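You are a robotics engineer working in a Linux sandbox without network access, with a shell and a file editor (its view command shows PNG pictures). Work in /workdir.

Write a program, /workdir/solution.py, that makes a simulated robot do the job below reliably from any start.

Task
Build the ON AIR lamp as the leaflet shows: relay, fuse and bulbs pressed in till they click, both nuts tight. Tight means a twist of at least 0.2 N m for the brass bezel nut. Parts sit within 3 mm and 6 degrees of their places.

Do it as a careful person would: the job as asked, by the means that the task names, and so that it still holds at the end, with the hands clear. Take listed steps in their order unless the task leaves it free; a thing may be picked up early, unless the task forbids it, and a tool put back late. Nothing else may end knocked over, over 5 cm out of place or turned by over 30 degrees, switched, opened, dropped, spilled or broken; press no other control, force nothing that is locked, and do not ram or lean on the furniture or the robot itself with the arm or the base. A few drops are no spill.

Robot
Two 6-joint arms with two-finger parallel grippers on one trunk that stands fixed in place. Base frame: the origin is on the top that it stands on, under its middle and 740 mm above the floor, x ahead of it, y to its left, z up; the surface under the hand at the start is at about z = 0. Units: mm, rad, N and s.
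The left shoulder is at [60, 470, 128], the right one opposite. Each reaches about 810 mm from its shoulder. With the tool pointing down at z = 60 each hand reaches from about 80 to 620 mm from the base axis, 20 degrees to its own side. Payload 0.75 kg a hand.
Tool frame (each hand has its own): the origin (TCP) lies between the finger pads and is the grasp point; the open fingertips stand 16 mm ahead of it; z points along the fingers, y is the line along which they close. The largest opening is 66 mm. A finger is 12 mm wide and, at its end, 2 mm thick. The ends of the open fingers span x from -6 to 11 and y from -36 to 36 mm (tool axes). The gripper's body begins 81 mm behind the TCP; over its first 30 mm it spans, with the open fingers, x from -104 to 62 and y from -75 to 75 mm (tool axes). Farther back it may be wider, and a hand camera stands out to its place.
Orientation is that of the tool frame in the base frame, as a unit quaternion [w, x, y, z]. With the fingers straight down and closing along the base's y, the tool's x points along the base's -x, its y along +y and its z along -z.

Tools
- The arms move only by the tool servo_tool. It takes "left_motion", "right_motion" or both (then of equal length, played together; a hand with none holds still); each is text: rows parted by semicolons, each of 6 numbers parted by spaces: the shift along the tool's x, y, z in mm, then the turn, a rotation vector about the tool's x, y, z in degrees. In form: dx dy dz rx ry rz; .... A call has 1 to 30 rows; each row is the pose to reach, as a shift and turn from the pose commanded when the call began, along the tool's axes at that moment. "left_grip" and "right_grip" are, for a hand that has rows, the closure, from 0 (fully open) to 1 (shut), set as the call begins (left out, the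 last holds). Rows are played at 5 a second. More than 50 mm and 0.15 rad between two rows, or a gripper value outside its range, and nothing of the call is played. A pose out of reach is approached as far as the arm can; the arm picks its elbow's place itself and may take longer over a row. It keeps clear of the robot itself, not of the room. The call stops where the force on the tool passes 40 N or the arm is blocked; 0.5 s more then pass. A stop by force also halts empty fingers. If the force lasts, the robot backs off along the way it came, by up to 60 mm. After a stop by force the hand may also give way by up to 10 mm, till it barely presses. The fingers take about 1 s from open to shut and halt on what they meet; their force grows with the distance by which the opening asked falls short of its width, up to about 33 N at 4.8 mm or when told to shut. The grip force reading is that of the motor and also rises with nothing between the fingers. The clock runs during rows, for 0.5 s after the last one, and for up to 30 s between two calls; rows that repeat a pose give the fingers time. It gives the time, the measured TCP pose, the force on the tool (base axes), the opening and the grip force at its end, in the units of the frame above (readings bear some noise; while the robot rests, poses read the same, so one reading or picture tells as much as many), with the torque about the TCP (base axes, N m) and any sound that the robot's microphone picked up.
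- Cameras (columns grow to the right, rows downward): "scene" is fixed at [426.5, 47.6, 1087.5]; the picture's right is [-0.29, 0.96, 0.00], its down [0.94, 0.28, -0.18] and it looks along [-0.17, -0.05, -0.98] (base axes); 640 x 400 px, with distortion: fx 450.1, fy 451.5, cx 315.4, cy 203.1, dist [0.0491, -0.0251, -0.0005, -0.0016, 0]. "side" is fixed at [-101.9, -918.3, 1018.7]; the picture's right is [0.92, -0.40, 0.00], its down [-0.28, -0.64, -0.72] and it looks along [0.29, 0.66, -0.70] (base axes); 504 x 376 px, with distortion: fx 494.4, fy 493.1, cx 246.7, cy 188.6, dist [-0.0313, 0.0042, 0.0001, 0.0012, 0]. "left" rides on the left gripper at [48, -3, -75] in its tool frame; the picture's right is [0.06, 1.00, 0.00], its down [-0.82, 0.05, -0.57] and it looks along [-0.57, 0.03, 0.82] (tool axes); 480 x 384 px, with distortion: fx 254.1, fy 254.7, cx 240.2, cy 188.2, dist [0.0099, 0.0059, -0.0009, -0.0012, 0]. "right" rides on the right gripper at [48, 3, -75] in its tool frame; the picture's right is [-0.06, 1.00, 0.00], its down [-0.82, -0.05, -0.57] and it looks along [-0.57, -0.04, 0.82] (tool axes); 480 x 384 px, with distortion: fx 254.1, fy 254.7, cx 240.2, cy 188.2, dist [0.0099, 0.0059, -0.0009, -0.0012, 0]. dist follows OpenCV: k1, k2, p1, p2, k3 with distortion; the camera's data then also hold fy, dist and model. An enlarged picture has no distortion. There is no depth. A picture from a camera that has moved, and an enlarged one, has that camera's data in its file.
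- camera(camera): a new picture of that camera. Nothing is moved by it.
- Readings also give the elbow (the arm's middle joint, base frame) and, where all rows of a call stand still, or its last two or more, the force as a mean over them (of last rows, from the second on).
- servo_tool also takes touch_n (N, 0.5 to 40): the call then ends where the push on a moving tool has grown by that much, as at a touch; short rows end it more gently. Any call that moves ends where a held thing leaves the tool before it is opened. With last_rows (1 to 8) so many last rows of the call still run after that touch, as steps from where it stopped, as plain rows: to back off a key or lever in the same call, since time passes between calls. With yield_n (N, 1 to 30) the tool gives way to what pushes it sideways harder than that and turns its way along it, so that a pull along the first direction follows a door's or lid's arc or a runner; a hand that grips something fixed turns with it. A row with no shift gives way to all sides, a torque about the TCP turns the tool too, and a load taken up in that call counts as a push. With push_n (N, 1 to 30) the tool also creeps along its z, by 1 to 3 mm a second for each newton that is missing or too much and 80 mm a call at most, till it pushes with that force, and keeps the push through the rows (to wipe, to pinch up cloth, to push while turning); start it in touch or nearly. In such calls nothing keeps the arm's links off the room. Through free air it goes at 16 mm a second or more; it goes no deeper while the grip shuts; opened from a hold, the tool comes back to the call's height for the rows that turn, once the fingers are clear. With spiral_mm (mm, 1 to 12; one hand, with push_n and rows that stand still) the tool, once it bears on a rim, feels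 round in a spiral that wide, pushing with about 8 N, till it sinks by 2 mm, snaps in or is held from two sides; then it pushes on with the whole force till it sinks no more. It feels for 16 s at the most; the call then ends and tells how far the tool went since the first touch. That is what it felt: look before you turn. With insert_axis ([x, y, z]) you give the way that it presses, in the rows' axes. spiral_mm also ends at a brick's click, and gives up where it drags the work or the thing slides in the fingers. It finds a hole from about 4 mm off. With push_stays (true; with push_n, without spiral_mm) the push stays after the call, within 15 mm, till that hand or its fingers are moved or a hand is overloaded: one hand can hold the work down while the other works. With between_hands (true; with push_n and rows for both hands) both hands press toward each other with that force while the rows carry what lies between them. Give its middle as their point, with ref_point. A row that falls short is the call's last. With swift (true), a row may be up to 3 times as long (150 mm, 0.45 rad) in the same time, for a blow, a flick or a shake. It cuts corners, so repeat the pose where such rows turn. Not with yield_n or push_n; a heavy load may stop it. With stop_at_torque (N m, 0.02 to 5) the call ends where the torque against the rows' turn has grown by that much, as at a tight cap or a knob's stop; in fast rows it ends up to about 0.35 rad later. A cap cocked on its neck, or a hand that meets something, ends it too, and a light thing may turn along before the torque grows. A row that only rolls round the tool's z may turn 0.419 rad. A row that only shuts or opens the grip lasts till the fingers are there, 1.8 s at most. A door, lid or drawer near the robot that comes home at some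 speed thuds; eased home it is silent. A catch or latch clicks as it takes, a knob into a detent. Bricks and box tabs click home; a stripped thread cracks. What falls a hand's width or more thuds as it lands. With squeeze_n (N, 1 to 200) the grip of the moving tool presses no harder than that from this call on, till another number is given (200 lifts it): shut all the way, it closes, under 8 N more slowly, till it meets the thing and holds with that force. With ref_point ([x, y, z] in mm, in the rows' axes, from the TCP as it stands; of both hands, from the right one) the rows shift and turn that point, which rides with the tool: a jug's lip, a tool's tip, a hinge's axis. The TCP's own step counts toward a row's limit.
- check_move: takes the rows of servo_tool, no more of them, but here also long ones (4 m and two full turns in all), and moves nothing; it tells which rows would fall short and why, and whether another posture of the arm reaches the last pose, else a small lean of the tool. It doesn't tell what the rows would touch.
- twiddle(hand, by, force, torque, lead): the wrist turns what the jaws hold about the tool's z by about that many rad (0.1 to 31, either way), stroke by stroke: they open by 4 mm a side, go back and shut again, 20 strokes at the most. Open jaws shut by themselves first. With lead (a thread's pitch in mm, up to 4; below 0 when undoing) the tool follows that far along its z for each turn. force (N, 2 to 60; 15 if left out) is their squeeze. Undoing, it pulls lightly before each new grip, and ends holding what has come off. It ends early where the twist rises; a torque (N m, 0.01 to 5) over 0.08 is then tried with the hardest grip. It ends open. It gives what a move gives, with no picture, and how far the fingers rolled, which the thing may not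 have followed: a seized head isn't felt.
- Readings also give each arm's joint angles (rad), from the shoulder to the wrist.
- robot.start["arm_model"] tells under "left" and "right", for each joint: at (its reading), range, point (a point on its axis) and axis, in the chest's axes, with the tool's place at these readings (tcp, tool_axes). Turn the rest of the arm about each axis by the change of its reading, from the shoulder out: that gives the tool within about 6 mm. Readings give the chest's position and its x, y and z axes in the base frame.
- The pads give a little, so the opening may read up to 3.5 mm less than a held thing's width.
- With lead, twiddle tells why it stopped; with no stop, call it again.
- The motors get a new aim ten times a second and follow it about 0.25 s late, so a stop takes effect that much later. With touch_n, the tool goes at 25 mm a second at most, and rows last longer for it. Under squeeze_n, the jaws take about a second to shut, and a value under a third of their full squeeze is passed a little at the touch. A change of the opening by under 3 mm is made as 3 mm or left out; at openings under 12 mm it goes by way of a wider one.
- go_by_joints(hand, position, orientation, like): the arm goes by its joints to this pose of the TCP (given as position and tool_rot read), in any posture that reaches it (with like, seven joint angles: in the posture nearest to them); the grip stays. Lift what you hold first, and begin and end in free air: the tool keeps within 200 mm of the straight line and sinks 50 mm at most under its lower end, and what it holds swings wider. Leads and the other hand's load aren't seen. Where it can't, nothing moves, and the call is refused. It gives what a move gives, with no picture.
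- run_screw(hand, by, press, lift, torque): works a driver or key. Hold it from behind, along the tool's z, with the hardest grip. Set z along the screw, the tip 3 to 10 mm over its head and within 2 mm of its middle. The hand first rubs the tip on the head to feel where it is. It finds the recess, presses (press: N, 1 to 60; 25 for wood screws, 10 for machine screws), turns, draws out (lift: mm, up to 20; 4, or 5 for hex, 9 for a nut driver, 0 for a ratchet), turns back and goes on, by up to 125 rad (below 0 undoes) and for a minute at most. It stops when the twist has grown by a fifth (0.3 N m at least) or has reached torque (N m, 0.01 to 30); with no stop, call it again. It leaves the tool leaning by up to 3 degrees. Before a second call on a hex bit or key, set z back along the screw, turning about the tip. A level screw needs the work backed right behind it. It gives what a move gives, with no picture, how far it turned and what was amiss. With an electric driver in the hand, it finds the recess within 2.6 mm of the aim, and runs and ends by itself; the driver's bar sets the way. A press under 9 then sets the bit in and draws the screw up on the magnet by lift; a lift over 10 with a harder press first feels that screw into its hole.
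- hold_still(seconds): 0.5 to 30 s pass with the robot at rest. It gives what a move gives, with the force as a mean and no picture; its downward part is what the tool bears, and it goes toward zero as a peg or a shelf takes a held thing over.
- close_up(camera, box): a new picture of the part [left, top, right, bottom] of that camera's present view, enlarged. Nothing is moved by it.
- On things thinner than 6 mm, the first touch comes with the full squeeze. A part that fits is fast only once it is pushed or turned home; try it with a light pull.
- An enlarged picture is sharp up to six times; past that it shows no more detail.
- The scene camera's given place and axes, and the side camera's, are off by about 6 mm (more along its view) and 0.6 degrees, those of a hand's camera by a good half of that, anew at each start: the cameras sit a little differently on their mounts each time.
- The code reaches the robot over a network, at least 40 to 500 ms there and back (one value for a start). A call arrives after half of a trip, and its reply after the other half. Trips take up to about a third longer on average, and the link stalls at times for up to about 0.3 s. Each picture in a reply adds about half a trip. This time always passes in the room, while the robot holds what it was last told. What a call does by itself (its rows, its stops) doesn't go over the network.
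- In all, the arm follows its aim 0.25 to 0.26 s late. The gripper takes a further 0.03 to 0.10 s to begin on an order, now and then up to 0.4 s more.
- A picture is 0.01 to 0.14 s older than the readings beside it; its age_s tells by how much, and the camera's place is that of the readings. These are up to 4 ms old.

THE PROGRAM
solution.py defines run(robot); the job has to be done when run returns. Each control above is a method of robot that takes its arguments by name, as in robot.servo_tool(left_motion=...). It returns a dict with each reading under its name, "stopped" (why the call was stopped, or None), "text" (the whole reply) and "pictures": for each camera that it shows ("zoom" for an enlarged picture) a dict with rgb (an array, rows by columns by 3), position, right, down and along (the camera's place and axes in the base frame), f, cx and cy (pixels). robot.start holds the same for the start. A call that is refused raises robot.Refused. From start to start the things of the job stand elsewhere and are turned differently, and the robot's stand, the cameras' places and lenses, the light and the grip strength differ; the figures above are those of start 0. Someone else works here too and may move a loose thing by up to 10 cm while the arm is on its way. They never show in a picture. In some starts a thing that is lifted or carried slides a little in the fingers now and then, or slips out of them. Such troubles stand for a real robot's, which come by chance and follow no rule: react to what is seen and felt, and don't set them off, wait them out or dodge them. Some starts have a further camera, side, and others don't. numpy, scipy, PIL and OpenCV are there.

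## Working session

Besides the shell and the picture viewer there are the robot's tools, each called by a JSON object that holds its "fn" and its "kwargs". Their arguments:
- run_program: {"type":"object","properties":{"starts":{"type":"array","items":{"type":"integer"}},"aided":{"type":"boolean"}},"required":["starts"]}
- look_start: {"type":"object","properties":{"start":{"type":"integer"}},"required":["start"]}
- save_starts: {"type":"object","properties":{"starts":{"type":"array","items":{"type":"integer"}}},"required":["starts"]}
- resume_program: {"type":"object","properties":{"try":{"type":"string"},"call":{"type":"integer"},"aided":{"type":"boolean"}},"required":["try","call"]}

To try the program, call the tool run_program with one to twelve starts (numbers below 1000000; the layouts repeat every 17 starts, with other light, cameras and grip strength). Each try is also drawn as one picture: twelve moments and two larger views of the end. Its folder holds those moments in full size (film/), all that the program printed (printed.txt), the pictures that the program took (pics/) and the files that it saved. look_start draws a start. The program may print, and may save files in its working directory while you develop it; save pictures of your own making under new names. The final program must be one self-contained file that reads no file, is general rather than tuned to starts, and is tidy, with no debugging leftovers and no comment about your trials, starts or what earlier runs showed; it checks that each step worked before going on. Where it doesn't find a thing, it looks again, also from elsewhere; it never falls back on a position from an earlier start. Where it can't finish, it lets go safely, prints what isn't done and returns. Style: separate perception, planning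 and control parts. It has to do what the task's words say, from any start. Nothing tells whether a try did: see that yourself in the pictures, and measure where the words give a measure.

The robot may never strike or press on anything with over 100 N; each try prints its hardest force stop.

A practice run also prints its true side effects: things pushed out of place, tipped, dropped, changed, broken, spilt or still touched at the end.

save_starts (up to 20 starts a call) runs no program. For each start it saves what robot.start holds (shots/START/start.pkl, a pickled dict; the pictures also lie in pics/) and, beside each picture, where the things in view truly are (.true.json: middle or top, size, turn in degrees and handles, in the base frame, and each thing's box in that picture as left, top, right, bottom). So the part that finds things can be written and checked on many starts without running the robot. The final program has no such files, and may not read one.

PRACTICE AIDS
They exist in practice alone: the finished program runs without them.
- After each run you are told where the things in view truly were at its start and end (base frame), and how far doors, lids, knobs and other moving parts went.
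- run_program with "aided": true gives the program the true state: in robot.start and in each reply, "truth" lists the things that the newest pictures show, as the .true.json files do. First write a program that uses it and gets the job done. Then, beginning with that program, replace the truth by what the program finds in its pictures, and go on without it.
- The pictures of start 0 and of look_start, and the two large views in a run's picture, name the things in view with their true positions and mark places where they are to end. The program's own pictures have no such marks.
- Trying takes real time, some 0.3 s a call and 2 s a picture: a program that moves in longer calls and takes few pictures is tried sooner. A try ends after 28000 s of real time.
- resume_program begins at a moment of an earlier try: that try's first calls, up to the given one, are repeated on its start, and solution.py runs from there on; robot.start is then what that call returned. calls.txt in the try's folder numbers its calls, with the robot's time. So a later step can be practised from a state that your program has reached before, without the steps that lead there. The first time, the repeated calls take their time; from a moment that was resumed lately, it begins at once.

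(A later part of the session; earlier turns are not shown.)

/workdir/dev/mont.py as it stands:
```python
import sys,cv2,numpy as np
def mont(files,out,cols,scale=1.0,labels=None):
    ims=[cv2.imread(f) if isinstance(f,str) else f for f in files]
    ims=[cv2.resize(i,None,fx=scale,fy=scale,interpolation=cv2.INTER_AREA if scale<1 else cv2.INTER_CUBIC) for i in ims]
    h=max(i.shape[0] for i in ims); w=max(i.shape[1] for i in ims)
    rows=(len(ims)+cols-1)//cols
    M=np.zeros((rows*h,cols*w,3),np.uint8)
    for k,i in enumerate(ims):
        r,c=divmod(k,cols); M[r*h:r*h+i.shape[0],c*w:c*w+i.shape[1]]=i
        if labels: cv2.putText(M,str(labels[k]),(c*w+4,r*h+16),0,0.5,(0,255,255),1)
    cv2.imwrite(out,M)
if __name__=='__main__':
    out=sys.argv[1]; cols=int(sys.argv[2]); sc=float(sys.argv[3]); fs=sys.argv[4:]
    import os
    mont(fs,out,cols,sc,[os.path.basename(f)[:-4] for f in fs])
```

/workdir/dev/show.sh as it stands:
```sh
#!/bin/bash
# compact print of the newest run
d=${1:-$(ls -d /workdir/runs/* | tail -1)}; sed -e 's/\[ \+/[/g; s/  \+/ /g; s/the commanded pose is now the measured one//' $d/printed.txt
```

View /workdir/view/m.png

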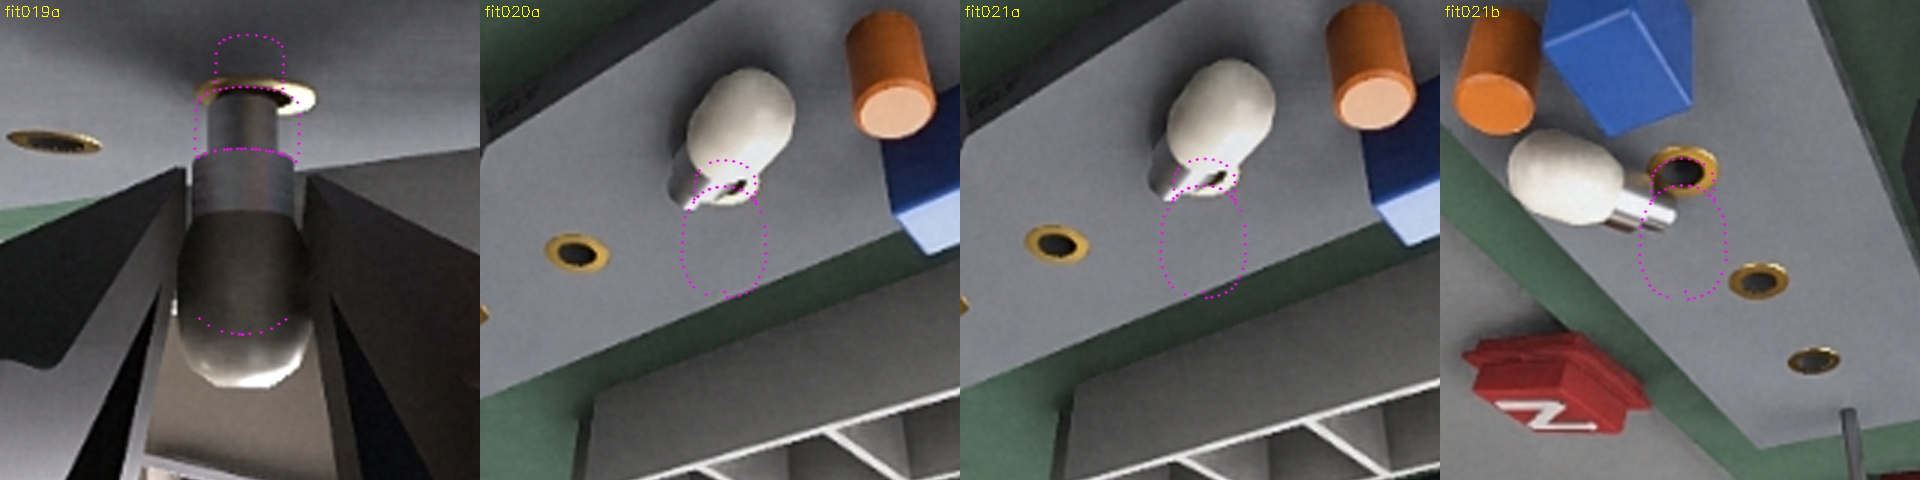

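```bash
cd /workdir && cat src/d_find.py
```

```text
# ======================================================================================
# Perception, part 2: finding the board and the parts.
# ======================================================================================

class Thing:
    """The board, the base or a part at a pose in the world; a part first gets a seat, then it is fitted there."""

    def __init__(self, kind, T, letter=None):
        self.kind, self.T, self.letter = kind, T, letter
        self.seat, self.fitted, self.failures, self.tried = None, kind is BASE, 0, []

    def __str__(self):
        return f"{self.kind.name} {self.letter}" if self.letter else self.kind.name

    @property
    def shape(self):
        return LETTERED[self.letter] if self.letter else self.kind.shape

    @property
    def middle(self):
        return self.T[:3, 3] + self.kind.middle * self.T[:3, 2]

    def at(self, T):
        return Thing(self.kind, T, self.letter)

    def displacement(self, motion):
        """The farthest that a motion takes any corner."""
        corners = apply(self.T, self.shape.corners[0])
        return np.linalg.norm(apply(motion, corners) - corners, axis=1).max()


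def entries(view, camera, things, screens=()):
    """The layout for fit_edges of some things in one view; they hide each other, and screens hide them."""
    to_camera = inverse(camera)
    placed = [(thing.shape, to_camera @ thing.T) for thing in list(things) + list(screens)]
    return [(view, shape, T, placed[:k] + placed[k + 1:]) for k, (shape, T) in enumerate(placed[:len(things)])]


def find_board(view, things):
    """The world's pose in the robot's base frame, roughly, from a whole picture of the fixed camera."""
    maps, best = view.edge_maps(1.0), (-1.0, None)
    middle = view.on_level([view.size / 2], MAT_TOP)[0]
    for yaw in range(-12, 13, 2):
        guess = shift(300, np.clip(middle[1], -80, 80)) @ turn(z=yaw) @ shift(-40, 0, 0)
        for reach in (80, 8):
            traces = [Trace(*entry, spacing=3) for entry in entries(view, inverse(guess) @ view.given, things)]
            slide, score = best_slide(traces, maps, reach, 2 if reach > 8 else 1)
            pixel = view.project(guess[:3, 3] + 20 * UP)
            guess = shift(*(view.on_level(pixel + slide, 20) - view.on_level(pixel, 20))[0]) @ guess
        best = max(best, (score, guess), key=lambda pair: pair[0])
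    return best[1]


def fit_camera(views, camera, things, screens, spread, reaches, pivot=None):
    """The camera's pose that lays these things on the pictures' edges, and the fit."""
    pivot = camera if pivot is None else shift(*pivot)

    def placed(x):
        return moved(pivot, x) @ inverse(pivot) @ camera
    fit = fit_edges(lambda x: [entry for view in views for entry in entries(view, placed(x), things, screens)],
                    spread, reaches, spacing=6)
    return placed(fit.x), fit


def locate_hand_camera(view, doubt, things, screens):
    """Fits the pose of a hand's camera, starting from view.T, which is that far off (mm, degrees)."""
    reach, camera = 3 * np.hypot(doubt[0] / 200, np.radians(doubt[1])) * view.focal[0], view.T
    spread = np.repeat([2 * doubt[0] + 1, 2 * doubt[1] + 0.3], 3)
    if reach < 5:
        return fit_camera([view], camera, things, screens(camera), spread, (5, 3, 2, 2))
    maps, starts = view.edge_maps(2.0), []
    for roll in np.arange(-2, 3) * doubt[1] if doubt[1] > 0.7 else [0]:
        rolled = camera @ turn(z=roll)
        traces = [Trace(*entry, spacing=6) for entry in entries(view, rolled, things, screens(rolled))]
        slide, score = best_slide(traces, maps, min(reach, 60), 2)
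        starts.append((score, rolled @ turn(*np.degrees([slide[1], -slide[0]] / view.focal), 0)))
    starts.sort(key=lambda pair: -pair[0])
    return max((fit_camera([view], start, things, screens(start), spread, (12, 9, 7, 5, 4, 3, 2, 2))
                for _, start in starts[:2]), key=lambda found: found[1].support)


def tile_boxes(view, points, zoom):
    """Boxes of the picture whose enlargements together show these points."""
    pixels, size = view.project(points), view.size / zoom
    pixels, boxes = pixels[view.contains(pixels, 2)], []
    while len(pixels):
        corner = pixels[pixels[:, 1].argmin()]
        options = [np.clip(corner - size * (share, 0.08), 0, view.size - size) for share in np.arange(0.08, 1, 0.12)]
        covers = [(np.abs(pixels - option - size / 2) < size * 0.44).all(1) | (pixels == corner).all(1)
                  for option in options]
        best = int(np.argmax([cover.sum() for cover in covers]))
        boxes.append(np.r_[options[best], options[best] + size])
        pixels = pixels[~covers[best]]
    return boxes


class Plan:
    """The table seen from straight above, pieced together from views; one pixel is one millimetre."""

    def __init__(self, views, low, high, z=18.0):
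        self.views, self.low, self.z = views, np.array(low, float), z
        grid = np.stack(np.meshgrid(np.arange(low[0], high[0]), np.arange(low[1], high[1]), [z], indexing="ij"), -1)
        points, shape = grid.reshape(-1, 3), grid.shape[:2]
        self.rgb, self.source = np.zeros(shape + (3,), np.uint8), np.full(shape, -1)
        inset = np.zeros(shape)
        for k, view in enumerate(views):
            pixels = view.project(points).reshape(shape + (2,))
            depth = np.minimum(pixels, view.size - 1 - pixels).min(-1)
            better = depth > inset
            self.rgb[better] = view.sample(pixels, view.rgb)[better]
            self.source[better], inset[better] = k, depth[better]
        self.level = float(np.median(self.rgb[self.source >= 0][:, 1])) if (self.source >= 0).any() else 1.0

    def spots(self, kind):
        """Places that have a kind's colour, the likeliest first, each with the view that shows it."""
        found = []
        for colour in kind.colours:
            mask = cv2.morphologyEx(coloured(self.rgb, colour, self.level).astype(np.uint8), cv2.MORPH_CLOSE,
                                    np.ones((1, 1) if colour == "white" else (4, 4), np.uint8))
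            if kind in (NUT, LENS):
                mask = without_holes(mask, 900 if kind is LENS else 90)
            depth = cv2.GaussianBlur(cv2.distanceTransform(mask, cv2.DIST_L2, 5), (0, 0), 1.5)
            least, most = {LENS: (10, 60), NUT: (2.2 if colour == "brass" else 9, 14)}.get(kind, (3.5, 1e4))
            merit = depth if colour != "white" else depth / 20
            if kind is BULB:
                bright = np.sqrt(self.rgb.min(2).astype(np.float32))
                merit = cv2.GaussianBlur(bright, (0, 0), 4) - 0.5 * cv2.GaussianBlur(bright, (0, 0), 12)
            peaks = (merit >= cv2.dilate(merit, np.ones((15, 15)))) & (depth > least) & (depth < most)
            found += [(merit[i, j], np.r_[self.low + (i, j), self.z], self.views[self.source[i, j]])
                      for i, j in np.argwhere(peaks)]
        return [spot[1:] for spot in sorted(found, key=lambda spot: -spot[0])]


def without_holes(mask, largest):
    count, labels, stats, _ = cv2.connectedComponentsWithStats(1 - mask, connectivity=4)
    return mask | (stats[:, cv2.CC_STAT_AREA] < largest)[labels].astype(np.uint8)


def coloured(rgb, colour, level):
    """Which pixels have this colour; level is the brightness of the ground in that picture."""
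    r, g, b = np.moveaxis(rgb.astype(np.float32) + 3, -1, 0)
    return {"red": lambda: (r > 2.1 * g) & (r > 2.0 * b) & (g < 1.45 * b),
            "orange": lambda: ((r > 1.22 * g) | (r > 250)) & (g > 1.3 * b) & (g < 2.7 * b) & (r > 1.7 * b),
            "brass": lambda: (r > 0.9 * g) & (r < 1.65 * g) & (g > 1.4 * b),
            "teal": lambda: (g > 1.4 * r) & (b > 1.55 * r) & (b < 1.4 * g),
            "blue": lambda: (b > 1.6 * r) & (b > 1.3 * g),
            "white": lambda: np.minimum(np.minimum(r, g), 1.1 * b) > min(1.5 * level, 215)}[colour]()


def find_heaps(view):
    """The cloth that lies about on the table, as convex heaps."""
    mask = cv2.morphologyEx(coloured(view.rgb, "teal", view.level).astype(np.uint8), cv2.MORPH_OPEN, np.ones((3, 3)))
    mask, heaps = cv2.morphologyEx(mask, cv2.MORPH_CLOSE, np.ones((7, 7))), []
    for contour in cv2.findContours(mask, cv2.RETR_EXTERNAL, cv2.CHAIN_APPROX_SIMPLE)[0]:
        if cv2.contourArea(contour) > 300:
            low, high = (view.on_level(cv2.convexHull(contour)[:, 0], z) for z in (0.0, 55.0))
            middle = (high.min(0) + high.max(0)) / 2
            if not ground(middle) and (np.abs(middle[:2]) < (350, 750)).all():
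                heaps.append(Shape().solid(np.vstack([low, high, middle + 0.65 * (high - middle) + 35 * UP])))
    return heaps


def colour_share(thing, view, screens=()):
    """How much of a part's body shows its colour in this view."""
    corners = thing.shape.corners[-1]
    middle = corners.mean(0)
    inside = np.vstack([middle + share * (corners - middle) for share in (0.5, 0.65, 0.8)])
    points = apply(thing.T, inside)
    pixels = view.project(points)
    keep = view.contains(pixels)
    for screen in screens:
        to_screen = inverse(screen.T)
        keep &= ~screen.shape.hides(apply(to_screen, view.T[:3, 3]), apply(to_screen, points))
    if keep.sum() < 4:
        return 0.0
    rgb = view.sample(pixels[keep][None], view.rgb)[0]
    return float(np.any([coloured(rgb, colour, view.level) for colour in thing.kind.colours], 0).mean())


def near(things, point, distance=70.0):
    """The things that may reach to within about this distance of a point."""
    return [thing for thing in things
            if thing.shape.clearance(apply(inverse(thing.T), [point]))[0] < distance]


def fit_thing(thing, views, screens, doubt, slide=False, axes=np.eye(3)):
    """The part as the views show it. doubt is how far off it may be: mm, mm in height and degrees,
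    or six such figures along and about the given axes."""
    doubt = np.array(doubt if len(doubt) == 6 else [doubt[0], *doubt, doubt[2], doubt[2]], float)
    pivot = thing.T @ shift(z=thing.kind.middle)
    distance = np.linalg.norm(pivot[:3, 3] - views[0].T[:3, 3])
    scale = views[0].focal[0] / distance

    def placed(x):
        return thing.at(moved(pivot, np.r_[axes @ x[:3], axes @ x[3:]]) @ shift(z=-thing.kind.middle))

    def layout(x):
        return [entries(view, view.T, [placed(x)], view.screens + screens)[0] for view in views]
    start = np.zeros(6)
    if slide:
        view = views[0]
        offset, _ = best_slide([Trace(*layout(start)[0])], view.edge_maps(min(0.7 * scale, 2.5)),
                               2 * doubt[0] * scale, 1 + (scale > 2))
        start[:3] = (view.T[:3, 3] + distance * view.rays(view.project(pivot[:3, 3]) + offset)[0] - pivot[:3, 3]) @ axes
    last = max(2.0, 0.7 * scale)
    reaches = np.geomspace(max(min(doubt[0] + 0.12 * doubt[4], 4.0) * scale, 1.5 * last), last, 6)
    fit = fit_edges(layout, doubt, reaches, start, max(2.5, scale))
    return placed(fit.x), fit


def read_letter(lens, view):
    """The lens with its letter, turned so that the letter's top points along its x; and how well that matches."""
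    steps = np.arange(-FACE_HALF, FACE_HALF + 0.1, 1.0)
    face = np.stack(np.meshgrid(steps, steps, [LETTER_TOP], indexing="ij"), -1).reshape(-1, 3)
    options = []
    for quarter in range(4):
        T = lens.T @ turn(z=90 * quarter)
        white = view.sample(view.project(apply(T, face))[None], view.rgb)[0][:, 1].astype(float)
        for letter, mask in LETTER_MASKS.items():
            print_ = cv2.blur(mask.astype(np.float32), (25, 25))[::FACE_SCALE, ::FACE_SCALE].ravel()
            options.append((float(np.corrcoef(white + 1e-6 * print_, print_)[0, 1]), Thing(LENS, T, letter)))
    match, lens = max(options, key=lambda option: option[0])
    return lens, match


def rest_poses(kind, point, others):
    """How a part may lie near a point: (turns, height of its middle, how likely)."""
    outward = np.asarray(point[:2]) - MAT_CENTRE
    rim = np.abs(np.abs(outward) - MAT_HALF)
    levels = {ground(point), ground(point, others), *((0.0, MAT_TOP) if rim.min() < 10 else ())}
    grounds = [(np.eye(4), level) for level in levels]
    for k in np.flatnonzero(rim < 25):
        slope = np.cross(UP, np.eye(3)[k]) * np.sign(outward[k]) * (14 if kind is LENS else 25)
        grounds.append((turn(*slope), MAT_TOP / 2))
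    for (slope, level), (rest, height, odds) in itertools.product(grounds, kind.rests):
        yaws = np.arange(0, max(kind.period, 1) if abs(rest[2, 2]) > 0.99 else 360, 12.0)
        yield [slope @ turn(z=yaw) @ rest for yaw in yaws], level + height, odds


def sunk(thing):
    """How deep a thing reaches into the table or the mat."""
    return max(-FLOOR.clearance(apply(thing.T, thing.shape.cloud)).min(), 0.0)


def judge(thing, fit, view, screens):
    """How well a fitted part agrees with a view, from 0 to 1."""
    if any(other.shape.clearance(apply(inverse(other.T), [thing.middle]))[0] < 2 for other in screens):
        return 0.0
    share = colour_share(thing, view, view.screens + screens) if thing.kind.colours else 1.0
    return fit.support * min(share / (0.35 if thing.kind is LENS else 0.75), 1) * fit.count / (fit.count + 8)


def recognise(kind, point, view, others):
    """The part of this kind that best explains a coloured spot, and a score from 0 to 1."""
    screens, ray = near(others, point), view.project(point)
    scale = view.focal[0] / np.linalg.norm(point - view.T[:3, 3])
    maps, best = view.edge_maps(min(0.9 * scale, 2.5)), (None, 0.0)
    for turns, height, odds in rest_poses(kind, point, screens):
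        middle, options = view.on_level(ray, height)[0], []
        for T in turns:
            thing = Thing(kind, shift(*middle) @ T @ shift(z=-kind.middle))
            trace = Trace(*entries(view, view.T, [thing], view.screens)[0], spacing=max(2.5, scale))
            if len(trace) > 10:
                slide, score = best_slide([trace], maps, (9 if kind is LENS else 6) * scale, 1 + (scale > 2))
                options.append((score, thing.at(shift(*(view.on_level(ray + slide, height)[0] - middle)) @ thing.T)))
        peaks = [option for k, option in enumerate(options)
                 if option[0] >= max(options[k - 1][0], options[(k + 1) % len(options)][0])]
        for _, start in sorted(peaks, key=lambda option: -option[0])[:4]:
            thing, fit = fit_thing(start, [view], screens, (2.0, 2.5, 12.0))
            match = 1.0
            if kind is LENS:
                thing, match = read_letter(thing, view)
                thing, fit = fit_thing(thing, [view], screens, (1.5, 2.5, 8.0))
                thing, match = read_letter(thing, view)
            score = judge(thing, fit, view, screens) * min(match / 0.8, 1) * odds - 0.015 * sunk(thing)
            if score > best[1]:
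                best = (thing, score)
    return best


def find_parts(plan, known, unlikely, least=0.5):
    """The parts in a plan that are missing among the known things; unlikely tells which places to pass over."""
    found, wanted = [], {kind: kind.count - sum(thing.kind is kind for thing in known) for kind in PARTS}
    for kind in PARTS:
        options, tried = [], []
        for point, view in plan.spots(kind):
            if sum(score > least + 0.12 for _, score in options) >= wanted[kind] or len(tried) > 24:
                break
            taken = [thing for thing in known + found + [thing for thing, score in options if score > least]
                     if thing.kind in PARTS or thing.kind is GRID and not thing.fitted and kind.colours[-1] == "white"]
            if any(np.linalg.norm(point - other) < 6 for other in tried) or any(
                    thing.shape.hides(apply(inverse(thing.T), view.T[:3, 3]),
                                      apply(inverse(thing.T), view.on_level(view.project(point), -5)))[0]
                    for thing in taken):
                continue
            tried.append(point)
            thing, score = recognise(kind, point, view, known + found)
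            if thing and not unlikely(thing.middle):
                options.append((thing, score))
            if DEBUG: print("   spot", kind.name, point.round(), round(score, 2))  # DEV
        chosen = []
        for thing, score in sorted(options, key=lambda option: -option[1]):
            if score > least and len(chosen) < wanted[kind] and not any(
                    np.linalg.norm(thing.middle - other.middle) < 12 or thing.letter and thing.letter == other.letter
                    for other in chosen + found + [other for other in known if other.kind.colours]):
                thing.score = score  # DEV
                chosen.append(thing)
        found += chosen
    return found


def still_there(part, tiles, screens):
    """Whether the fixed camera's pictures show a loose part where it was."""
    view = min(tiles, key=lambda tile: np.abs(tile.project(part.middle)[0] / tile.size - 0.5).max())
    found, fit = fit_thing(part, [view], screens, (1.0, 1.0, 4.0))
    return judge(found, fit, view, screens) > 0.6


def has_left(thing, view, screens):
    """Whether a close view shows clearly that a loose thing is no longer where it was."""
    def layout(x):
        return entries(view, view.T, [thing.at(shift(*x) @ thing.T)], screens)
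    points = Trace(*layout(np.zeros(3))[0]).points
    if len(points) < (25 if thing.kind in PARTS else 60):
        return False
    scale = view.focal[0] / np.median(np.linalg.norm(apply(thing.T, points) - view.T[:3, 3], axis=1))
    fit = fit_edges(layout, (3.0, 3.0, 3.0), np.maximum(scale * np.array([5, 4, 3, 2.5]), 3))
    return fit.support < (0.62 if thing.kind is GRID else 0.34) and not (
        thing.kind.colours and colour_share(thing, view, screens) > 0.15)


def measure_loose(part, views, screens):
    """A loose part as close views show it, and a score from 0 to 1."""
    spread = 10.0 if part.kind in PARTS else 2.0
    starts = [fit_thing(part, [view], screens, (4.0, 4.0, 0.7 * spread), slide=True)[0] for view in views]
    if part.kind in PARTS:
        starts += [recognise(part.kind, part.middle, view, screens)[0] for view in views]
    options = []
    for start in [part] + [start for start in starts if start and start.letter == part.letter]:
        for doubt in ((3.0, 3.0, spread), (1.5, 1.5, 0.6 * spread)):
            start, fit = fit_thing(start, views, screens, doubt)
        options.append((start, np.mean([judge(start, fit, view, screens) for view in views])))
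    return max(options, key=lambda option: option[1])


def measure_held(part, tool, view):
    """A held part as the hand's camera shows it, and a score. It may have slid or swung between the pads."""
    found, fit = fit_thing(part, [view], [], (0.6, 0.6, 0.6, 0.7, 1.5, 0.7), axes=tool[:3, :3])
    best, pads = (found, fit.support), tool @ shift(PAD_MIDDLE, 0, 10)
    for swing in (0, 20, -20, 40, -40) if fit.support < 0.72 else ():
        start = part.at(pads @ turn(y=swing) @ inverse(pads) @ part.T)
        start = fit_thing(start, [view], [], (4.0, 1.0, 4.0, 1.5, 12.0, 1.5), True, tool[:3, :3])[0]
        found, fit = fit_thing(start, [view], [], (1.0, 0.6, 1.0, 1.0, 3.0, 1.0), axes=tool[:3, :3])
        gripped = part.shape.clearance(apply(inverse(found.T) @ tool, [(PAD_MIDDLE, 0, z) for z in (0, 8, 15)])).min()
        score = fit.support * fit.count / (fit.count + 4) - 0.2 - 0.002 * abs(swing)
        if score > best[1] and gripped < 3:
            best = (found, score)
    return best


def measure_seated(part, views, screens, entry):
    """A part that stands in its seat, fully home or higher, as views show it; and a score from 0 to 1."""
    play, tilt = (0.4, 2.0) if part.kind in PINS + (NUT,) else (0.8, 3.0 if part.kind is LENS else 0.7)
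    options = []
    for height in np.arange(0, min(entry, 14), 2.5):
        start = part.at(shift(z=height) @ part.T)
        found, fit = fit_thing(start, views, screens, (play, play, 1.5, tilt, tilt, tilt))
        if np.linalg.norm((found.T - part.T)[:2, 3]) < 2.5:
            options.append((found, fit.support * fit.count / (fit.count + 4)))
    return max(options, key=lambda option: option[1] - 0.01 * (option[0].T - part.T)[2, 3], default=(part, 0.0))


def measure_frame(thing, view, screens, wide):
    """The base or the fitted grid as one close view shows it, and the fit; it may have slid on its level."""
    options = [fit_thing(thing, [view], screens, (0.6, 0.6, 0.05, 0.02, 0.02, 0.2))]
    for yaw in (0, 2.5, -2.5) if wide else ():
        start, _ = fit_thing(thing.at(thing.T @ turn(z=yaw)), [view], screens, (7.0, 7.0, 0.05, 0.02, 0.02, 1.5), True)
        start = thing.at(level(start.T @ inverse(thing.T)) @ thing.T)
        options.append(fit_thing(start, [view], screens, (1.5, 1.5, 0.05, 0.02, 0.02, 0.6)))
    return max(options, key=lambda option: option[1].support + 0.06 * (option is options[0]))


def find_frame(thing, whole, tiles, screens):
    """The base, the grid or the bezel, looked for where it was and then all around; and the fit's support."""
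    def refined(start):
        shown = [view for view in tiles if view.contains(view.project(apply(start.T, start.shape.corners[0]))).any()]
        return fit_thing(start, shown or [whole], screens, (4.0, 4.0, 2.0))
    found, fit = refined(thing)
    if fit.support < 0.8:
        maps, starts = whole.edge_maps(1.0), []
        scale = whole.focal[0] / np.linalg.norm(thing.middle - whole.T[:3, 3])
        for yaw in np.arange(-45, 46, 1.5):
            start = thing.at(shift(*thing.T[:3, 3]) @ turn(z=heading(thing.T[:3, 0]) + yaw))
            slide, score = best_slide([Trace(*entries(whole, whole.T, [start])[0], spacing=3)], maps, 130 * scale, 1)
            pixel, z = whole.project(start.middle), start.middle[2]
            starts.append((score, start.at(shift(*(whole.on_level(pixel + slide, z)[0] - start.middle)) @ start.T)))
        starts = [start for _, start in sorted(starts, key=lambda pair: -pair[0])[:3]]
        starts += [start.at(start.T @ turn(z=180)) for start in starts if start.kind.period > 180]
        found, fit = max([(found, fit)] + [refined(start) for start in starts], key=lambda pair: pair[1].support)
    return found, fit.support
DEBUG = False  # DEV
```

```bash
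cd /workdir && cat src/c_kit.py src/b_vision.py
```

```text
# ======================================================================================
# The kit. The world frame lies on the table under the middle of the lamp's base: x points
# away from the reader of the letters, y along the lamp toward the O, z up.
# ======================================================================================

MAT_TOP, BASE_TOP, STUD_TOP, HOLDER_TOP = 10.0, 26.0, 92.0, 24.0
MAT_CENTRE, MAT_HALF = (85.0, 0.0), (160.0, 400.0)
STUDS = (158.0, -158.0)
CELLS = (120.0, 72.0, 24.0, -24.0, -72.0, -120.0)
LETTER_CELLS = {"O": 120.0, "N": 72.0, "A": -24.0, "I": -72.0, "R": -120.0}
RELAY_SOCKET, FUSE_SOCKET = (12.0, 24.0), (-14.0, 24.0)
HOLDERS = [(185.0, side * y) for side in (1, -1) for y in (260.0, 310.0, 360.0)]
RELAY_HOLDER = (120.0, 235.0)
RAILS = ((203.0, 96.0), (203.0, -96.0))
FLOOR = Shape().block((-400, 500), (-900, 900), (-50, 0)).block(
    *[(c - h, c + h) for c, h in zip(MAT_CENTRE, MAT_HALF)], (-10, MAT_TOP))


def make_board():
    """The mat with its holders and rails."""
    board = Shape().mark(rectangle(*MAT_HALF, MAT_TOP, MAT_CENTRE))
    for centre in HOLDERS:
        board.box(17, 17, MAT_TOP, HOLDER_TOP, centre).mark(ring(5.6, HOLDER_TOP, centre))
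    board.box(17, 17, MAT_TOP, HOLDER_TOP, RELAY_HOLDER)
    for centre in RAILS:
        board.solid(np.vstack([rectangle(35, 4, z, centre) for z in (MAT_TOP, MAT_TOP + 8)]))
    return board


def make_base():
    base = Shape().box(40, 175, MAT_TOP, BASE_TOP)
    for y in LETTER_CELLS.values():
        base.mark(ring(8.1, BASE_TOP + 0.1, (0, y))).mark(ring(4.95, BASE_TOP + 0.1, (0, y)))
    base.mark(ring(4.5, BASE_TOP, FUSE_SOCKET)).mark(rectangle(5.2, 7.2, BASE_TOP, RELAY_SOCKET))
    for y in STUDS:
        base.lathe([(2.8, BASE_TOP), (2.9, STUD_TOP - 1), (2.0, STUD_TOP)], (0, y), sides=12)
    return base


def make_grid():
    grid = Shape().box(29, 146, 0, 40)
    for y in CELLS:
        grid.mark(rectangle(25, 22, 40, (0, y)))
    for y in STUDS:
        grid.box(14, 12, 0, 43, (0, y)).mark(ring(3.65, 43, (0, y)))
    return grid


def make_bezel():
    bezel = Shape().box(29, 172, 0, 8)
    for y in LETTER_CELLS.values():
        bezel.mark(rectangle(22.4, 20.4, 8, (0, y)))
    for y in STUDS:
        bezel.mark(ring(3.7, 8, (0, y)))
    return bezel


# The letters as strokes through (up, right) points on the lens's face.
STROKES = {
    "O": [[(13, -3.9), (13, 3.9), (7.8, 9.1), (-7.8, 9.1), (-13, 3.9), (-13, -3.9), (-7.8, -9.1), (7.8, -9.1),
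           (13, -3.9)]],
    "N": [[(-13, -9.1), (13, -9.1), (-13, 9.1), (13, 9.1)]],
    "A": [[(-12.6, -10.2), (13, 0), (-12.6, 10.2)], [(-4.7, -6), (-4.7, 6)]],
    "I": [[(13, 0), (-13, 0)]],
    "R": [[(-13, -7.7), (13, -7.7), (13, 3.9), (9.1, 8.6), (3.4, 8.6), (-0.4, 3.9), (-0.4, -7.7)],
          [(-0.4, 1.5), (-13, 9.1)]]}
FACE_SCALE, FACE_HALF = 10, 17
FLANGE_BOTTOM, FLANGE_TOP, LENS_TOP, LETTER_TOP = 6.5, 9.4, 20.5, 22.0


def letter_mask(letter):
    """The letter as a picture; rows run along the lens's x, columns along its y."""
    mask = np.zeros((2 * FACE_HALF * FACE_SCALE + 1,) * 2, np.uint8)
    for stroke in STROKES[letter]:
        points = np.array(stroke, float) * (1, -1)
            along = unit(b - a)
            across = 2.35 * along[::-1] * (1, -1)
            a, b = a - 2.1 * along, b + 2.1 * along
            corners = (np.array([a + across, b + across, b - across, a - across]) + FACE_HALF) * FACE_SCALE
            cv2.fillConvexPoly(mask, np.round(corners[:, ::-1]).astype(np.int32), 1)
    return mask


def make_lens(letter=None):
    lens = Shape().box(24.3, 20.7, 0, FLANGE_BOTTOM).box(27.4, 23.4, FLANGE_BOTTOM, FLANGE_TOP)
    lens.box(20.8, 18.6, FLANGE_TOP, LENS_TOP)
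    if letter:
        for contour in cv2.findContours(letter_mask(letter), cv2.RETR_LIST, cv2.CHAIN_APPROX_NONE)[0]:
            outline = cv2.approxPolyDP(contour, 5, True)[:, 0, ::-1] / FACE_SCALE - FACE_HALF
            lens.mark(np.c_[outline, np.full(len(outline), LETTER_TOP)])
    return lens


def make_bulb():
    bulb = Shape().lathe([(4.6, 0), (4.6, 8)]).lathe([(7, 8), (7, 16)])
    return bulb.lathe([(7, 16), (9.05, 21.1), (9.05, 31), (7.3, 35.5), (3.6, 38.1), (0.5, 38.7)])


def make_fuse():
    return Shape().lathe([(3.5, 0), (4.25, 0.8), (4.25, 8.7)]).lathe([(7.05, 8.7), (7.05, 27.7), (6, 28.8)])


def make_relay():
    return Shape().rounded(4.7, 6.9, 0, 10, 0.8).rounded(8.5, 11, 9, 35, 1.2)


def make_nut():
    return Shape().lathe([(6.3, 0), (6.3, 4)]).lathe([(12.6, 4), (12.6, 13)]).mark(ring(3.25, 13))


class Kind:
    """A kind of part. Its frame lies at the end that goes in first, with z up when it is fitted."""

    def __init__(self, name, shape, count, middle, colours=(), rests=(), period=360.0):
        """middle is the height of its body's middle; rests are (turn, that middle's height, odds) as it may lie."""
        self.name, self.shape, self.count, self.middle = name, shape, count, middle
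        self.colours, self.rests, self.period = colours, rests, period
        self.height = max(corners[:, 2].max() for corners in shape.corners)


BOARD = Kind("board", make_board(), 1, 20.0)
BASE = Kind("base", make_base(), 1, 20.0, period=180.0)
GRID = Kind("grid", make_grid(), 1, 20.0, (), [(turn(), 20, 1)], 180.0)
BEZEL = Kind("bezel", make_bezel(), 1, 4.0, (), [(turn(), 4, 1)])
BULB = Kind("bulb", make_bulb(), 5, 26.5, ("white",), [(turn(y=90), 9, 1), (turn(), 28, 0.85)], 0.0)
FUSE = Kind("fuse", make_fuse(), 1, 19.0, ("orange",),
            [(turn(y=90), 7, 1), (turn(), 19, 0.85), (turn(y=180), 10, 0.85)], 0.0)
RELAY = Kind("relay", make_relay(), 1, 22.0, ("blue",),
             [(turn(y=90), 8.5, 1), (turn(x=90), 11, 1), (turn(), 22, 0.85), (turn(y=180), 13, 0.9)], 180.0)
NUT = Kind("nut", make_nut(), 2, 8.5, ("brass", "white"),
           [(turn(), 8.5, 1), (turn(y=180), 4.5, 0.95), (turn(y=90), 12.6, 0.9), (turn(y=40), 8, 0.85)], 0.0)
LENS = Kind("lens", make_lens(), 5, 15.0, ("red",), [(turn(), 15, 1)], 180.0)
LETTERED = {letter: make_lens(letter) for letter in STROKES}
LETTER_MASKS = {letter: letter_mask(letter) for letter in STROKES}
PINS, PARTS, FRAMES = (RELAY, FUSE, BULB), (LENS, RELAY, FUSE, NUT, BULB), (BASE, GRID, BEZEL)


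class Seat:
    """Where a part belongs: a pose on the base or, for a lens, on the grid.

    The part begins to enter at the height entry over that pose, and it stays there by itself from the height safe.
    """

    def __init__(self, kind, place, entry, safe, letter=None):
        self.kind, self.T, self.entry, self.safe, self.letter = kind, shift(*place), entry, safe, letter
        self.carrier = GRID if kind is LENS else BASE

    def __str__(self):
        return f"{self.kind.name} {self.letter}" if self.letter else self.kind.name


# The leaflet's steps. Within one the order is free; inner places come first, as they are harder to reach.
STEPS = [[Seat(RELAY, (*RELAY_SOCKET, BASE_TOP - 9), 9, 6), Seat(FUSE, (*FUSE_SOCKET, BASE_TOP - 8.7), 8.7, 5)],
         [Seat(BULB, (0, LETTER_CELLS[letter], BASE_TOP - 8), 8, 4.5) for letter in "ANIOR"],
         [Seat(GRID, (0, 0, BASE_TOP), STUD_TOP - BASE_TOP, 4)],
         [Seat(LENS, (0, LETTER_CELLS[letter], 40 - FLANGE_BOTTOM), FLANGE_BOTTOM, 4, letter) for letter in "ANIOR"],
         [Seat(BEZEL, (0, 0, BASE_TOP + 43), STUD_TOP - BASE_TOP - 43, 4)],
         [Seat(NUT, (0, y, BASE_TOP + 51), STUD_TOP - BASE_TOP - 51, 10) for y in STUDS]]
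THREAD = 6.0  # A nut slides down its stud to this height over its seat.


def ground(point, things=()):
    """The height of the table, the mat or the highest of these frames under a point."""
    z = MAT_TOP if (np.abs(np.asarray(point[:2]) - MAT_CENTRE) < MAT_HALF).all() else 0.0
    for thing in things:
        corner = thing.shape.corners[0].max(0)
        if thing.kind in FRAMES and (np.abs(apply(inverse(thing.T), point)[:2]) < corner[:2]).all():
            z = max(z, thing.T[2, 3] + corner[2])
    return z


# ======================================================================================
# Perception, part 1: cameras and the fitting of shapes to the edges in their pictures.
# ======================================================================================

EDGE_FAINT, EDGE_STRONG = 0.12, 0.5


class View:
    """One picture with its lens and the camera's pose."""

    def __init__(self, picture, T=None):
        self.rgb = picture["rgb"]
        self.focal = np.array([picture["f"], picture.get("fy", picture["f"])], float)
        self.centre = np.array([picture["cx"], picture["cy"]], float)
        self.dist = np.array(picture.get("dist", np.zeros(5)), float)
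        axes = np.stack([picture["right"], picture["down"], picture["along"]], 1)
        self.given = pose(picture["position"], Rotation.from_matrix(axes).as_matrix())
        self.T = self.given if T is None else T
        self.size = np.array(self.rgb.shape[1::-1])
        self.tone = cv2.GaussianBlur(np.sqrt(self.rgb.astype(np.float32) + 4), (0, 0), 0.7)
        self.level, self.screens, self._maps = float(np.median(self.rgb[..., 1])), [], {}

    def pixels(self, local):
        """Pixels of points given in the camera's own frame."""
        x, y = (local[:, :2] / np.maximum(local[:, 2:], 1.0)).T
        k1, k2, p1, p2, k3 = self.dist
        r2 = x * x + y * y
        near = np.minimum(r2, 2.5)
        gain = 1 + near * (k1 + near * (k2 + near * k3))
        return self.centre + self.focal * np.stack([x * gain + 2 * p1 * x * y + p2 * (r2 + 2 * x * x),
                                                    y * gain + p1 * (r2 + 2 * y * y) + 2 * p2 * x * y], 1)

    def project(self, points):
        return self.pixels(apply(inverse(self.T), np.atleast_2d(points)))

    def contains(self, pixels, margin=0.0):
        return ((pixels >= margin) & (pixels <= self.size - 1 - margin)).all(-1)

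    def rays(self, pixels):
        K = np.array([[self.focal[0], 0, self.centre[0]], [0, self.focal[1], self.centre[1]], [0, 0, 1]])
        flat = cv2.undistortPoints(np.asarray(pixels, float).reshape(-1, 1, 2), K, self.dist).reshape(-1, 2)
        return unit(np.c_[flat, np.ones(len(flat))] @ self.T[:3, :3].T)

    def on_level(self, pixels, z):
        """The points at height z that these pixels show."""
        rays = self.rays(pixels)
        return self.T[:3, 3] + rays * ((z - self.T[2, 3]) / rays[:, 2])[:, None]

    def sample(self, pixels, image=None):
        image = self.tone if image is None else image
        pixels = np.asarray(pixels, np.float32)
        grid = pixels.reshape(-1, pixels.shape[-2], 2)
        values = cv2.remap(image, grid[..., 0], grid[..., 1], cv2.INTER_LINEAR, borderMode=cv2.BORDER_REPLICATE)
        return values.reshape(pixels.shape[:-1] + image.shape[2:])

    def edge_maps(self, blur):
        """Edge strength for each of eight edge directions."""
        blur = round(2 * blur) / 2
        if blur not in self._maps:
            gx, gy = (cv2.Sobel(self.tone, cv2.CV_32F, *d, ksize=3) / 8 for d in ((1, 0), (0, 1)))
            xx, xy, yy = (gx * gx).sum(2), (gx * gy).sum(2), (gy * gy).sum(2)
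            total = np.sqrt(xx + yy) + 1e-6
            strength = np.clip((total - EDGE_FAINT) / EDGE_STRONG, 0, 1)
            shares = [(c * c * xx + 2 * c * s * xy + s * s * yy) / total ** 2
                      for c, s, _ in ring(1, 0, sides=16)[:8]]
            self._maps[blur] = np.array([cv2.GaussianBlur((strength * (share ** 4 - 0.15)).astype(np.float32),
                                                          (0, 0), max(blur, 0.5)) for share in shares])
        return self._maps[blur]


class Trace:
    """Points along the edges of a shape that one view should show."""

    def __init__(self, view, shape, relative, screens=(), spacing=4.0):
        """relative is the shape's pose in the camera's frame; screens are (shape, pose) pairs in that frame."""
        edges, eye = shape.edges, inverse(relative)[:3, 3]
        sight = unit(eye - (edges[:, :3] + edges[:, 3:6]) / 2)
        front_1, front_2 = (sight * edges[:, 6:9]).sum(1), (sight * edges[:, 9:12]).sum(1)
        outline = front_1 * front_2 < 0
        index = np.flatnonzero(np.choose(edges[:, 12].astype(int), [np.maximum(front_1, front_2) > 0.05, outline,
                                                                    np.minimum(front_1, front_2) > 0.15]))
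        a, b = (apply(relative, edges[index, k:k + 3]) for k in (0, 3))
        length = np.linalg.norm(view.pixels(a) - view.pixels(b), axis=1) / spacing
        count = np.minimum(length + (index * 0.618) % 1, 150).astype(int)
        self.index = np.repeat(index, count)
        self.share = np.concatenate([(np.arange(n) + 0.5) / n for n in count] + [np.zeros(0)])[:, None]
        self.view, self.points = view, self.points_on(shape)
        local = apply(relative, self.points)
        keep = (local[:, 2] > 20) & view.contains(view.pixels(local), 3)
        keep[keep] = ~shape.hides(eye, self.points[keep])
        for screen, T in screens:
            to_screen = inverse(T)
            keep[keep] = ~screen.hides(to_screen[:3, 3], apply(to_screen, local[keep]))
        self.index, self.share, self.points = self.index[keep], self.share[keep], self.points[keep]
        self.outline = outline[self.index]
        self.pixels = view.pixels(local[keep])
        ahead = self.points + 0.2 * unit(edges[self.index, 3:6] - edges[self.index, :3])
        self.along = unit(view.pixels(apply(relative, ahead)) - self.pixels)
        self.normal = self.along[:, ::-1] * [1, -1]

    def __len__(self):
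        return len(self.points)

    def points_on(self, shape):
        edges = shape.edges[self.index]
        return edges[:, :3] + self.share * (edges[:, 3:6] - edges[:, :3])

    def measure(self, reach):
        """For each point, the offset in pixels to the likeliest picture edge, and that edge's weight."""
        step = 0.5 if reach < 8 else 1.0
        offsets = np.arange(-reach - 2 * step, reach + 2.5 * step, step)
        line = self.pixels[:, None] + offsets[None, :, None] * self.normal[:, None]
        profile = sum(self.view.sample(line + s * self.along[:, None]) for s in (-1.5, 0, 1.5)) / 3
        slope = np.linalg.norm(profile[:, 2:] - profile[:, :-2], axis=2) / (2 * step)
        before, middle, after = slope[:, :-2], slope[:, 1:-1], slope[:, 2:]
        offsets = offsets[2:-2]
        peak = (middle >= before) & (middle > after)
        merit = peak * middle / (middle + EDGE_STRONG) * np.exp(-0.5 * (offsets / (0.7 * reach)) ** 2)
        rows, best = np.arange(len(self)), merit.argmax(1)
        before, middle, after = before[rows, best], middle[rows, best], after[rows, best]
        fine = 0.5 * (before - after) / np.minimum(before - 2 * middle + after, -1e-6)
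        weight = peak[rows, best] * np.clip((middle - EDGE_FAINT) / EDGE_STRONG, 0, 1)
        return offsets[best] + step * np.clip(fine, -0.5, 0.5), weight


def best_slide(traces, maps, reach, stride):
    """The slide in pixels that lays the traces best on the picture's edges, and its score."""
    pixels = np.round(np.vstack([t.pixels for t in traces])).astype(int)
    normal = np.vstack([t.normal for t in traces])
    bins = np.round(np.arctan2(normal[:, 1], normal[:, 0]) / (np.pi / 8)).astype(int) % 8
    reach = int(np.ceil(reach / stride)) * stride
    if not len(pixels):
        return np.zeros(2), 0.0
    low, high = pixels.min(0) - reach, pixels.max(0) + reach + 1
    size, inner = np.array(maps.shape[:0:-1]), np.maximum(low, 0)
    padded = np.pad(maps[:, inner[1]:high[1], inner[0]:high[0]],
                    [(0, 0)] + [(inner[k] - low[k], max(high[k] - size[k], 0)) for k in (1, 0)])
    score = np.zeros((2 * reach // stride + 1,) * 2, np.float32)
    for (u, v), k in zip(pixels - pixels.min(0), bins):
        score += padded[k, v:v + 2 * reach + 1:stride, u:u + 2 * reach + 1:stride]
    row, column = np.unravel_index(score.argmax(), score.shape)
    return np.array([column, row]) * stride - reach, float(score.max()) / len(pixels)


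class Fit:
    """The result of fit_edges: the unknowns, their covariance and how well the edges agree."""

    def __init__(self, x, covariance, support, count):
        self.x, self.covariance, self.support, self.count = x, covariance, support, count


def fit_edges(layout, spread, reaches, start=None, spacing=4.0):
    """Finds the unknowns x that lay shapes on picture edges.

    layout(x) lists (view, shape, its pose in that camera, screens); x is expected at 0 +- spread.
    reaches are the search widths in pixels, from the first round to the last.
    """
    spread = np.asarray(spread, float)
    x = np.zeros(len(spread)) if start is None else np.array(start, float)
    prior = np.diag(spread ** -2.0)
    normal_matrix, support, count = prior, 0.0, 0
    for reach in reaches:
        entries = layout(x)
        traces = [Trace(*entry, spacing=spacing) for entry in entries]
        used = [k for k, trace in enumerate(traces) if len(trace)]
        count = sum(len(trace) for trace in traces)
        if count < 12:
            return Fit(x, np.diag(spread ** 2), 0.0, count)
        offset, weight = (np.concatenate(part) for part in zip(*(traces[k].measure(reach) for k in used)))
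        columns = []
        for nudge in np.eye(len(x)) * 0.01:
            nudged = layout(x + nudge)
            columns.append(np.concatenate([
                ((traces[k].view.pixels(apply(nudged[k][2], traces[k].points_on(nudged[k][1])))
                  - traces[k].pixels) * traces[k].normal).sum(1) for k in used]) / 0.01)
        J, step = np.stack(columns, 1), np.zeros(len(x))
        for scale in (0.6, 0.4, 0.25, 0.25):
            width = max(scale * reach, 0.6)
            trust = weight / (1 + ((offset - J @ step) / width) ** 2) ** 2 / (3 * width) ** 2
            normal_matrix = J.T @ (J * trust[:, None]) + prior
            step = np.linalg.solve(normal_matrix, J.T @ (trust * offset) - prior @ x)
        x = x + step
        support = float(np.mean((weight > 0.15) & (np.abs(offset - J @ step) < max(0.55 * reach, 1.2))))
    return Fit(x, np.linalg.inv(normal_matrix), support, count)
```

```bash
cd /workdir && cat dev/core.py; cat dev/harness.py | head -80; for d in runs/03[0-3]_*; do bash dev/show.sh $d | grep -A1 "lined up" | grep -B1 "push 7" | grep -v "^--" | paste - - | awk '{print $3, $6}' ; done | sort -k2 -n | awk '{printf "%s/%s  ", $1, $2}'
```

```text
import sys,glob,pickle,os,time; sys.path.insert(0,'/workdir/dev')
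for _f in sorted(glob.glob('/workdir/src/*.py')): exec(compile(open(_f).read(),_f,'exec'))
np.set_printoptions(precision=2,suppress=True,linewidth=170)
def draw(entries,scale=1,gamma=False):
    out={}
    for e in entries:
        v=e[0]; rgb=(np.sqrt(v.rgb/255.)*255).astype(np.uint8) if gamma else v.rgb
        im=out.setdefault(id(v),cv2.resize(rgb,None,fx=scale,fy=scale,interpolation=cv2.INTER_CUBIC))
        t=Trace(*e,spacing=6/scale)
        for u,w in (t.pixels+0.5)*scale-0.5:
            cv2.circle(im,(int(round(u*16)),int(round(w*16))),10,(255,0,255),-1,cv2.LINE_AA,4)
    return [np.ascontiguousarray(i[:,:,::-1]) for i in out.values()]
from mont import mont
from core import *
import core
KINDS={k.name:k for k in (BOARD,BASE,GRID,BEZEL,BULB,FUSE,RELAY,NUT,LENS)}
class Counter:
    def __init__(s,robot,n=0): s._r=robot; s.n=n; s.start=robot.start; s.Refused=robot.Refused; s.truth=None
    def __getattr__(s,name):
        f=getattr(s._r,name)
        def g(**k):
            s.n+=1; r=f(**k)
            if r.get('truth'): s.truth=r['truth']['things'] if isinstance(r['truth'],dict) else r['truth']
            return r
        return g
def restore(robot,path):
    C=pickle.load(open(glob.glob('/workdir/runs/'+path)[0],'rb'))
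    rig=Rig.__new__(Rig); rig.robot=Counter(robot,C['n']); rig.arms=C['arms']; rig.subject=None; rig.clicked={sum(STEPS,[])[k] for k in C.get('clicked',C.get('wclicks',[]))}; rig.reply={'time_s':0}
    job=Job.__new__(Job); job.rig=rig; job.bench=b=Bench(rig); job.worker=Worker(b); job.stale=C['stale']
    b.scene=C['scene']; b.misses=C['misses']; b.heaps=[Shape().solid(h) for h in C.get('heaps',[])]; b.alarms=C.get('alarms',[]); b.things=[]
    ALL=sum(STEPS,[]); job.worker.arm=next((a for a in rig.arms if a.name==C['arm']),None)
    for k,T,l,f,n,se in C['things']:
        t=Thing(KINDS[k],T,l); t.fitted=f; t.failures=n; t.seat=None if se is None else ALL[se]; b.things.append(t)
    job.open_seats=[[STEPS[k][i] for i in s] for k,s in enumerate(C['seats'])]
    return job
def whole(robot):
    go(Job(Counter(robot)))
class Enough(Exception): pass
def go(job,limit=float(os.environ.get('L',0)) or None,nsteps=None):
    t=time.time(); sys.stdout.reconfigure(line_buffering=True)
    if nsteps: job.open_seats=job.open_seats[:nsteps]
    ck=core.dev_checkpoint
    def check(j):
        if os.path.exists('/workdir/STOP'): raise Enough
        ck(j)
    core.dev_checkpoint=check
    try: job.run()
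    except Enough: print('cut short')
    print('real %.0f cpu %.0f'%(time.time()-t,time.process_time())); print(' '*4000)

def pad():
    print('.\n'*1500)
0.3/-2.73  1.28/-2.09  0.33/-1.49  0.38/-1.38  0.24/-1.25  0.39/-1.07  0.45/-0.99  0.37/-0.97  0.14/-0.86  0.44/-0.86  0.4/-0.85  0.29/-0.79  0.35/-0.77  0.33/-0.76  0.36/-0.75  0.28/-0.73  0.27/-0.72  0.42/-0.7  0.41/-0.59  0.33/-0.58  0.35/-0.49  0.27/-0.47  0.25/-0.41  0.3/-0.4  0.26/-0.34  0.91/-0.32  0.31/-0.28  0.1/-0.22  0.29/-0.22  0.33/-0.21  0.38/-0.2  0.15/-0.16  0.31/-0.16  0.4/-0.12  0.33/-0.11  0.36/-0.08  0.27/-0.07  0.45/-0.05  0.46/-0.05  0.3/-0.02  0.19/0.01  0.36/0.1  0.34/0.19  0.2/0.27  0.33/0.28  0.2/0.29  0.42/0.3  0.32/0.32  0.22/0.47  0.32/0.48  0.31/0.5  0.35/0.52  0.37/0.64  0.31/0.68  0.39/0.69  0.23/0.77  0.14/0.78  0.28/0.78  0.41/0.82  0.39/0.84  0.36/0.9  0.27/0.91  0.39/0.94  0.43/0.96  0.19/0.97  0.35/0.97  0.46/1.01  0.35/1.06  0.23/1.09  0.28/1.11  0.59/1.14  0.25/1.18  0.5/1.18  0.16/1.22  0.3/1.23  0.34/1.29  0.35/1.3  0.25/1.32  0.33/1.32  0.37/1.35  0.15/1.41  0.33/1.42  0.34/1.42  0.39/1.42  0.18/1.44  0.27/1.49  0.29/1.51  1.43/1.51  0.46/1.52  0.45/1.55  0.31/1.56  0.32/1.68  0.35/1.7  0.22/1.77  0.37/1.78  0.3/1.87  0.3/2.0  
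```

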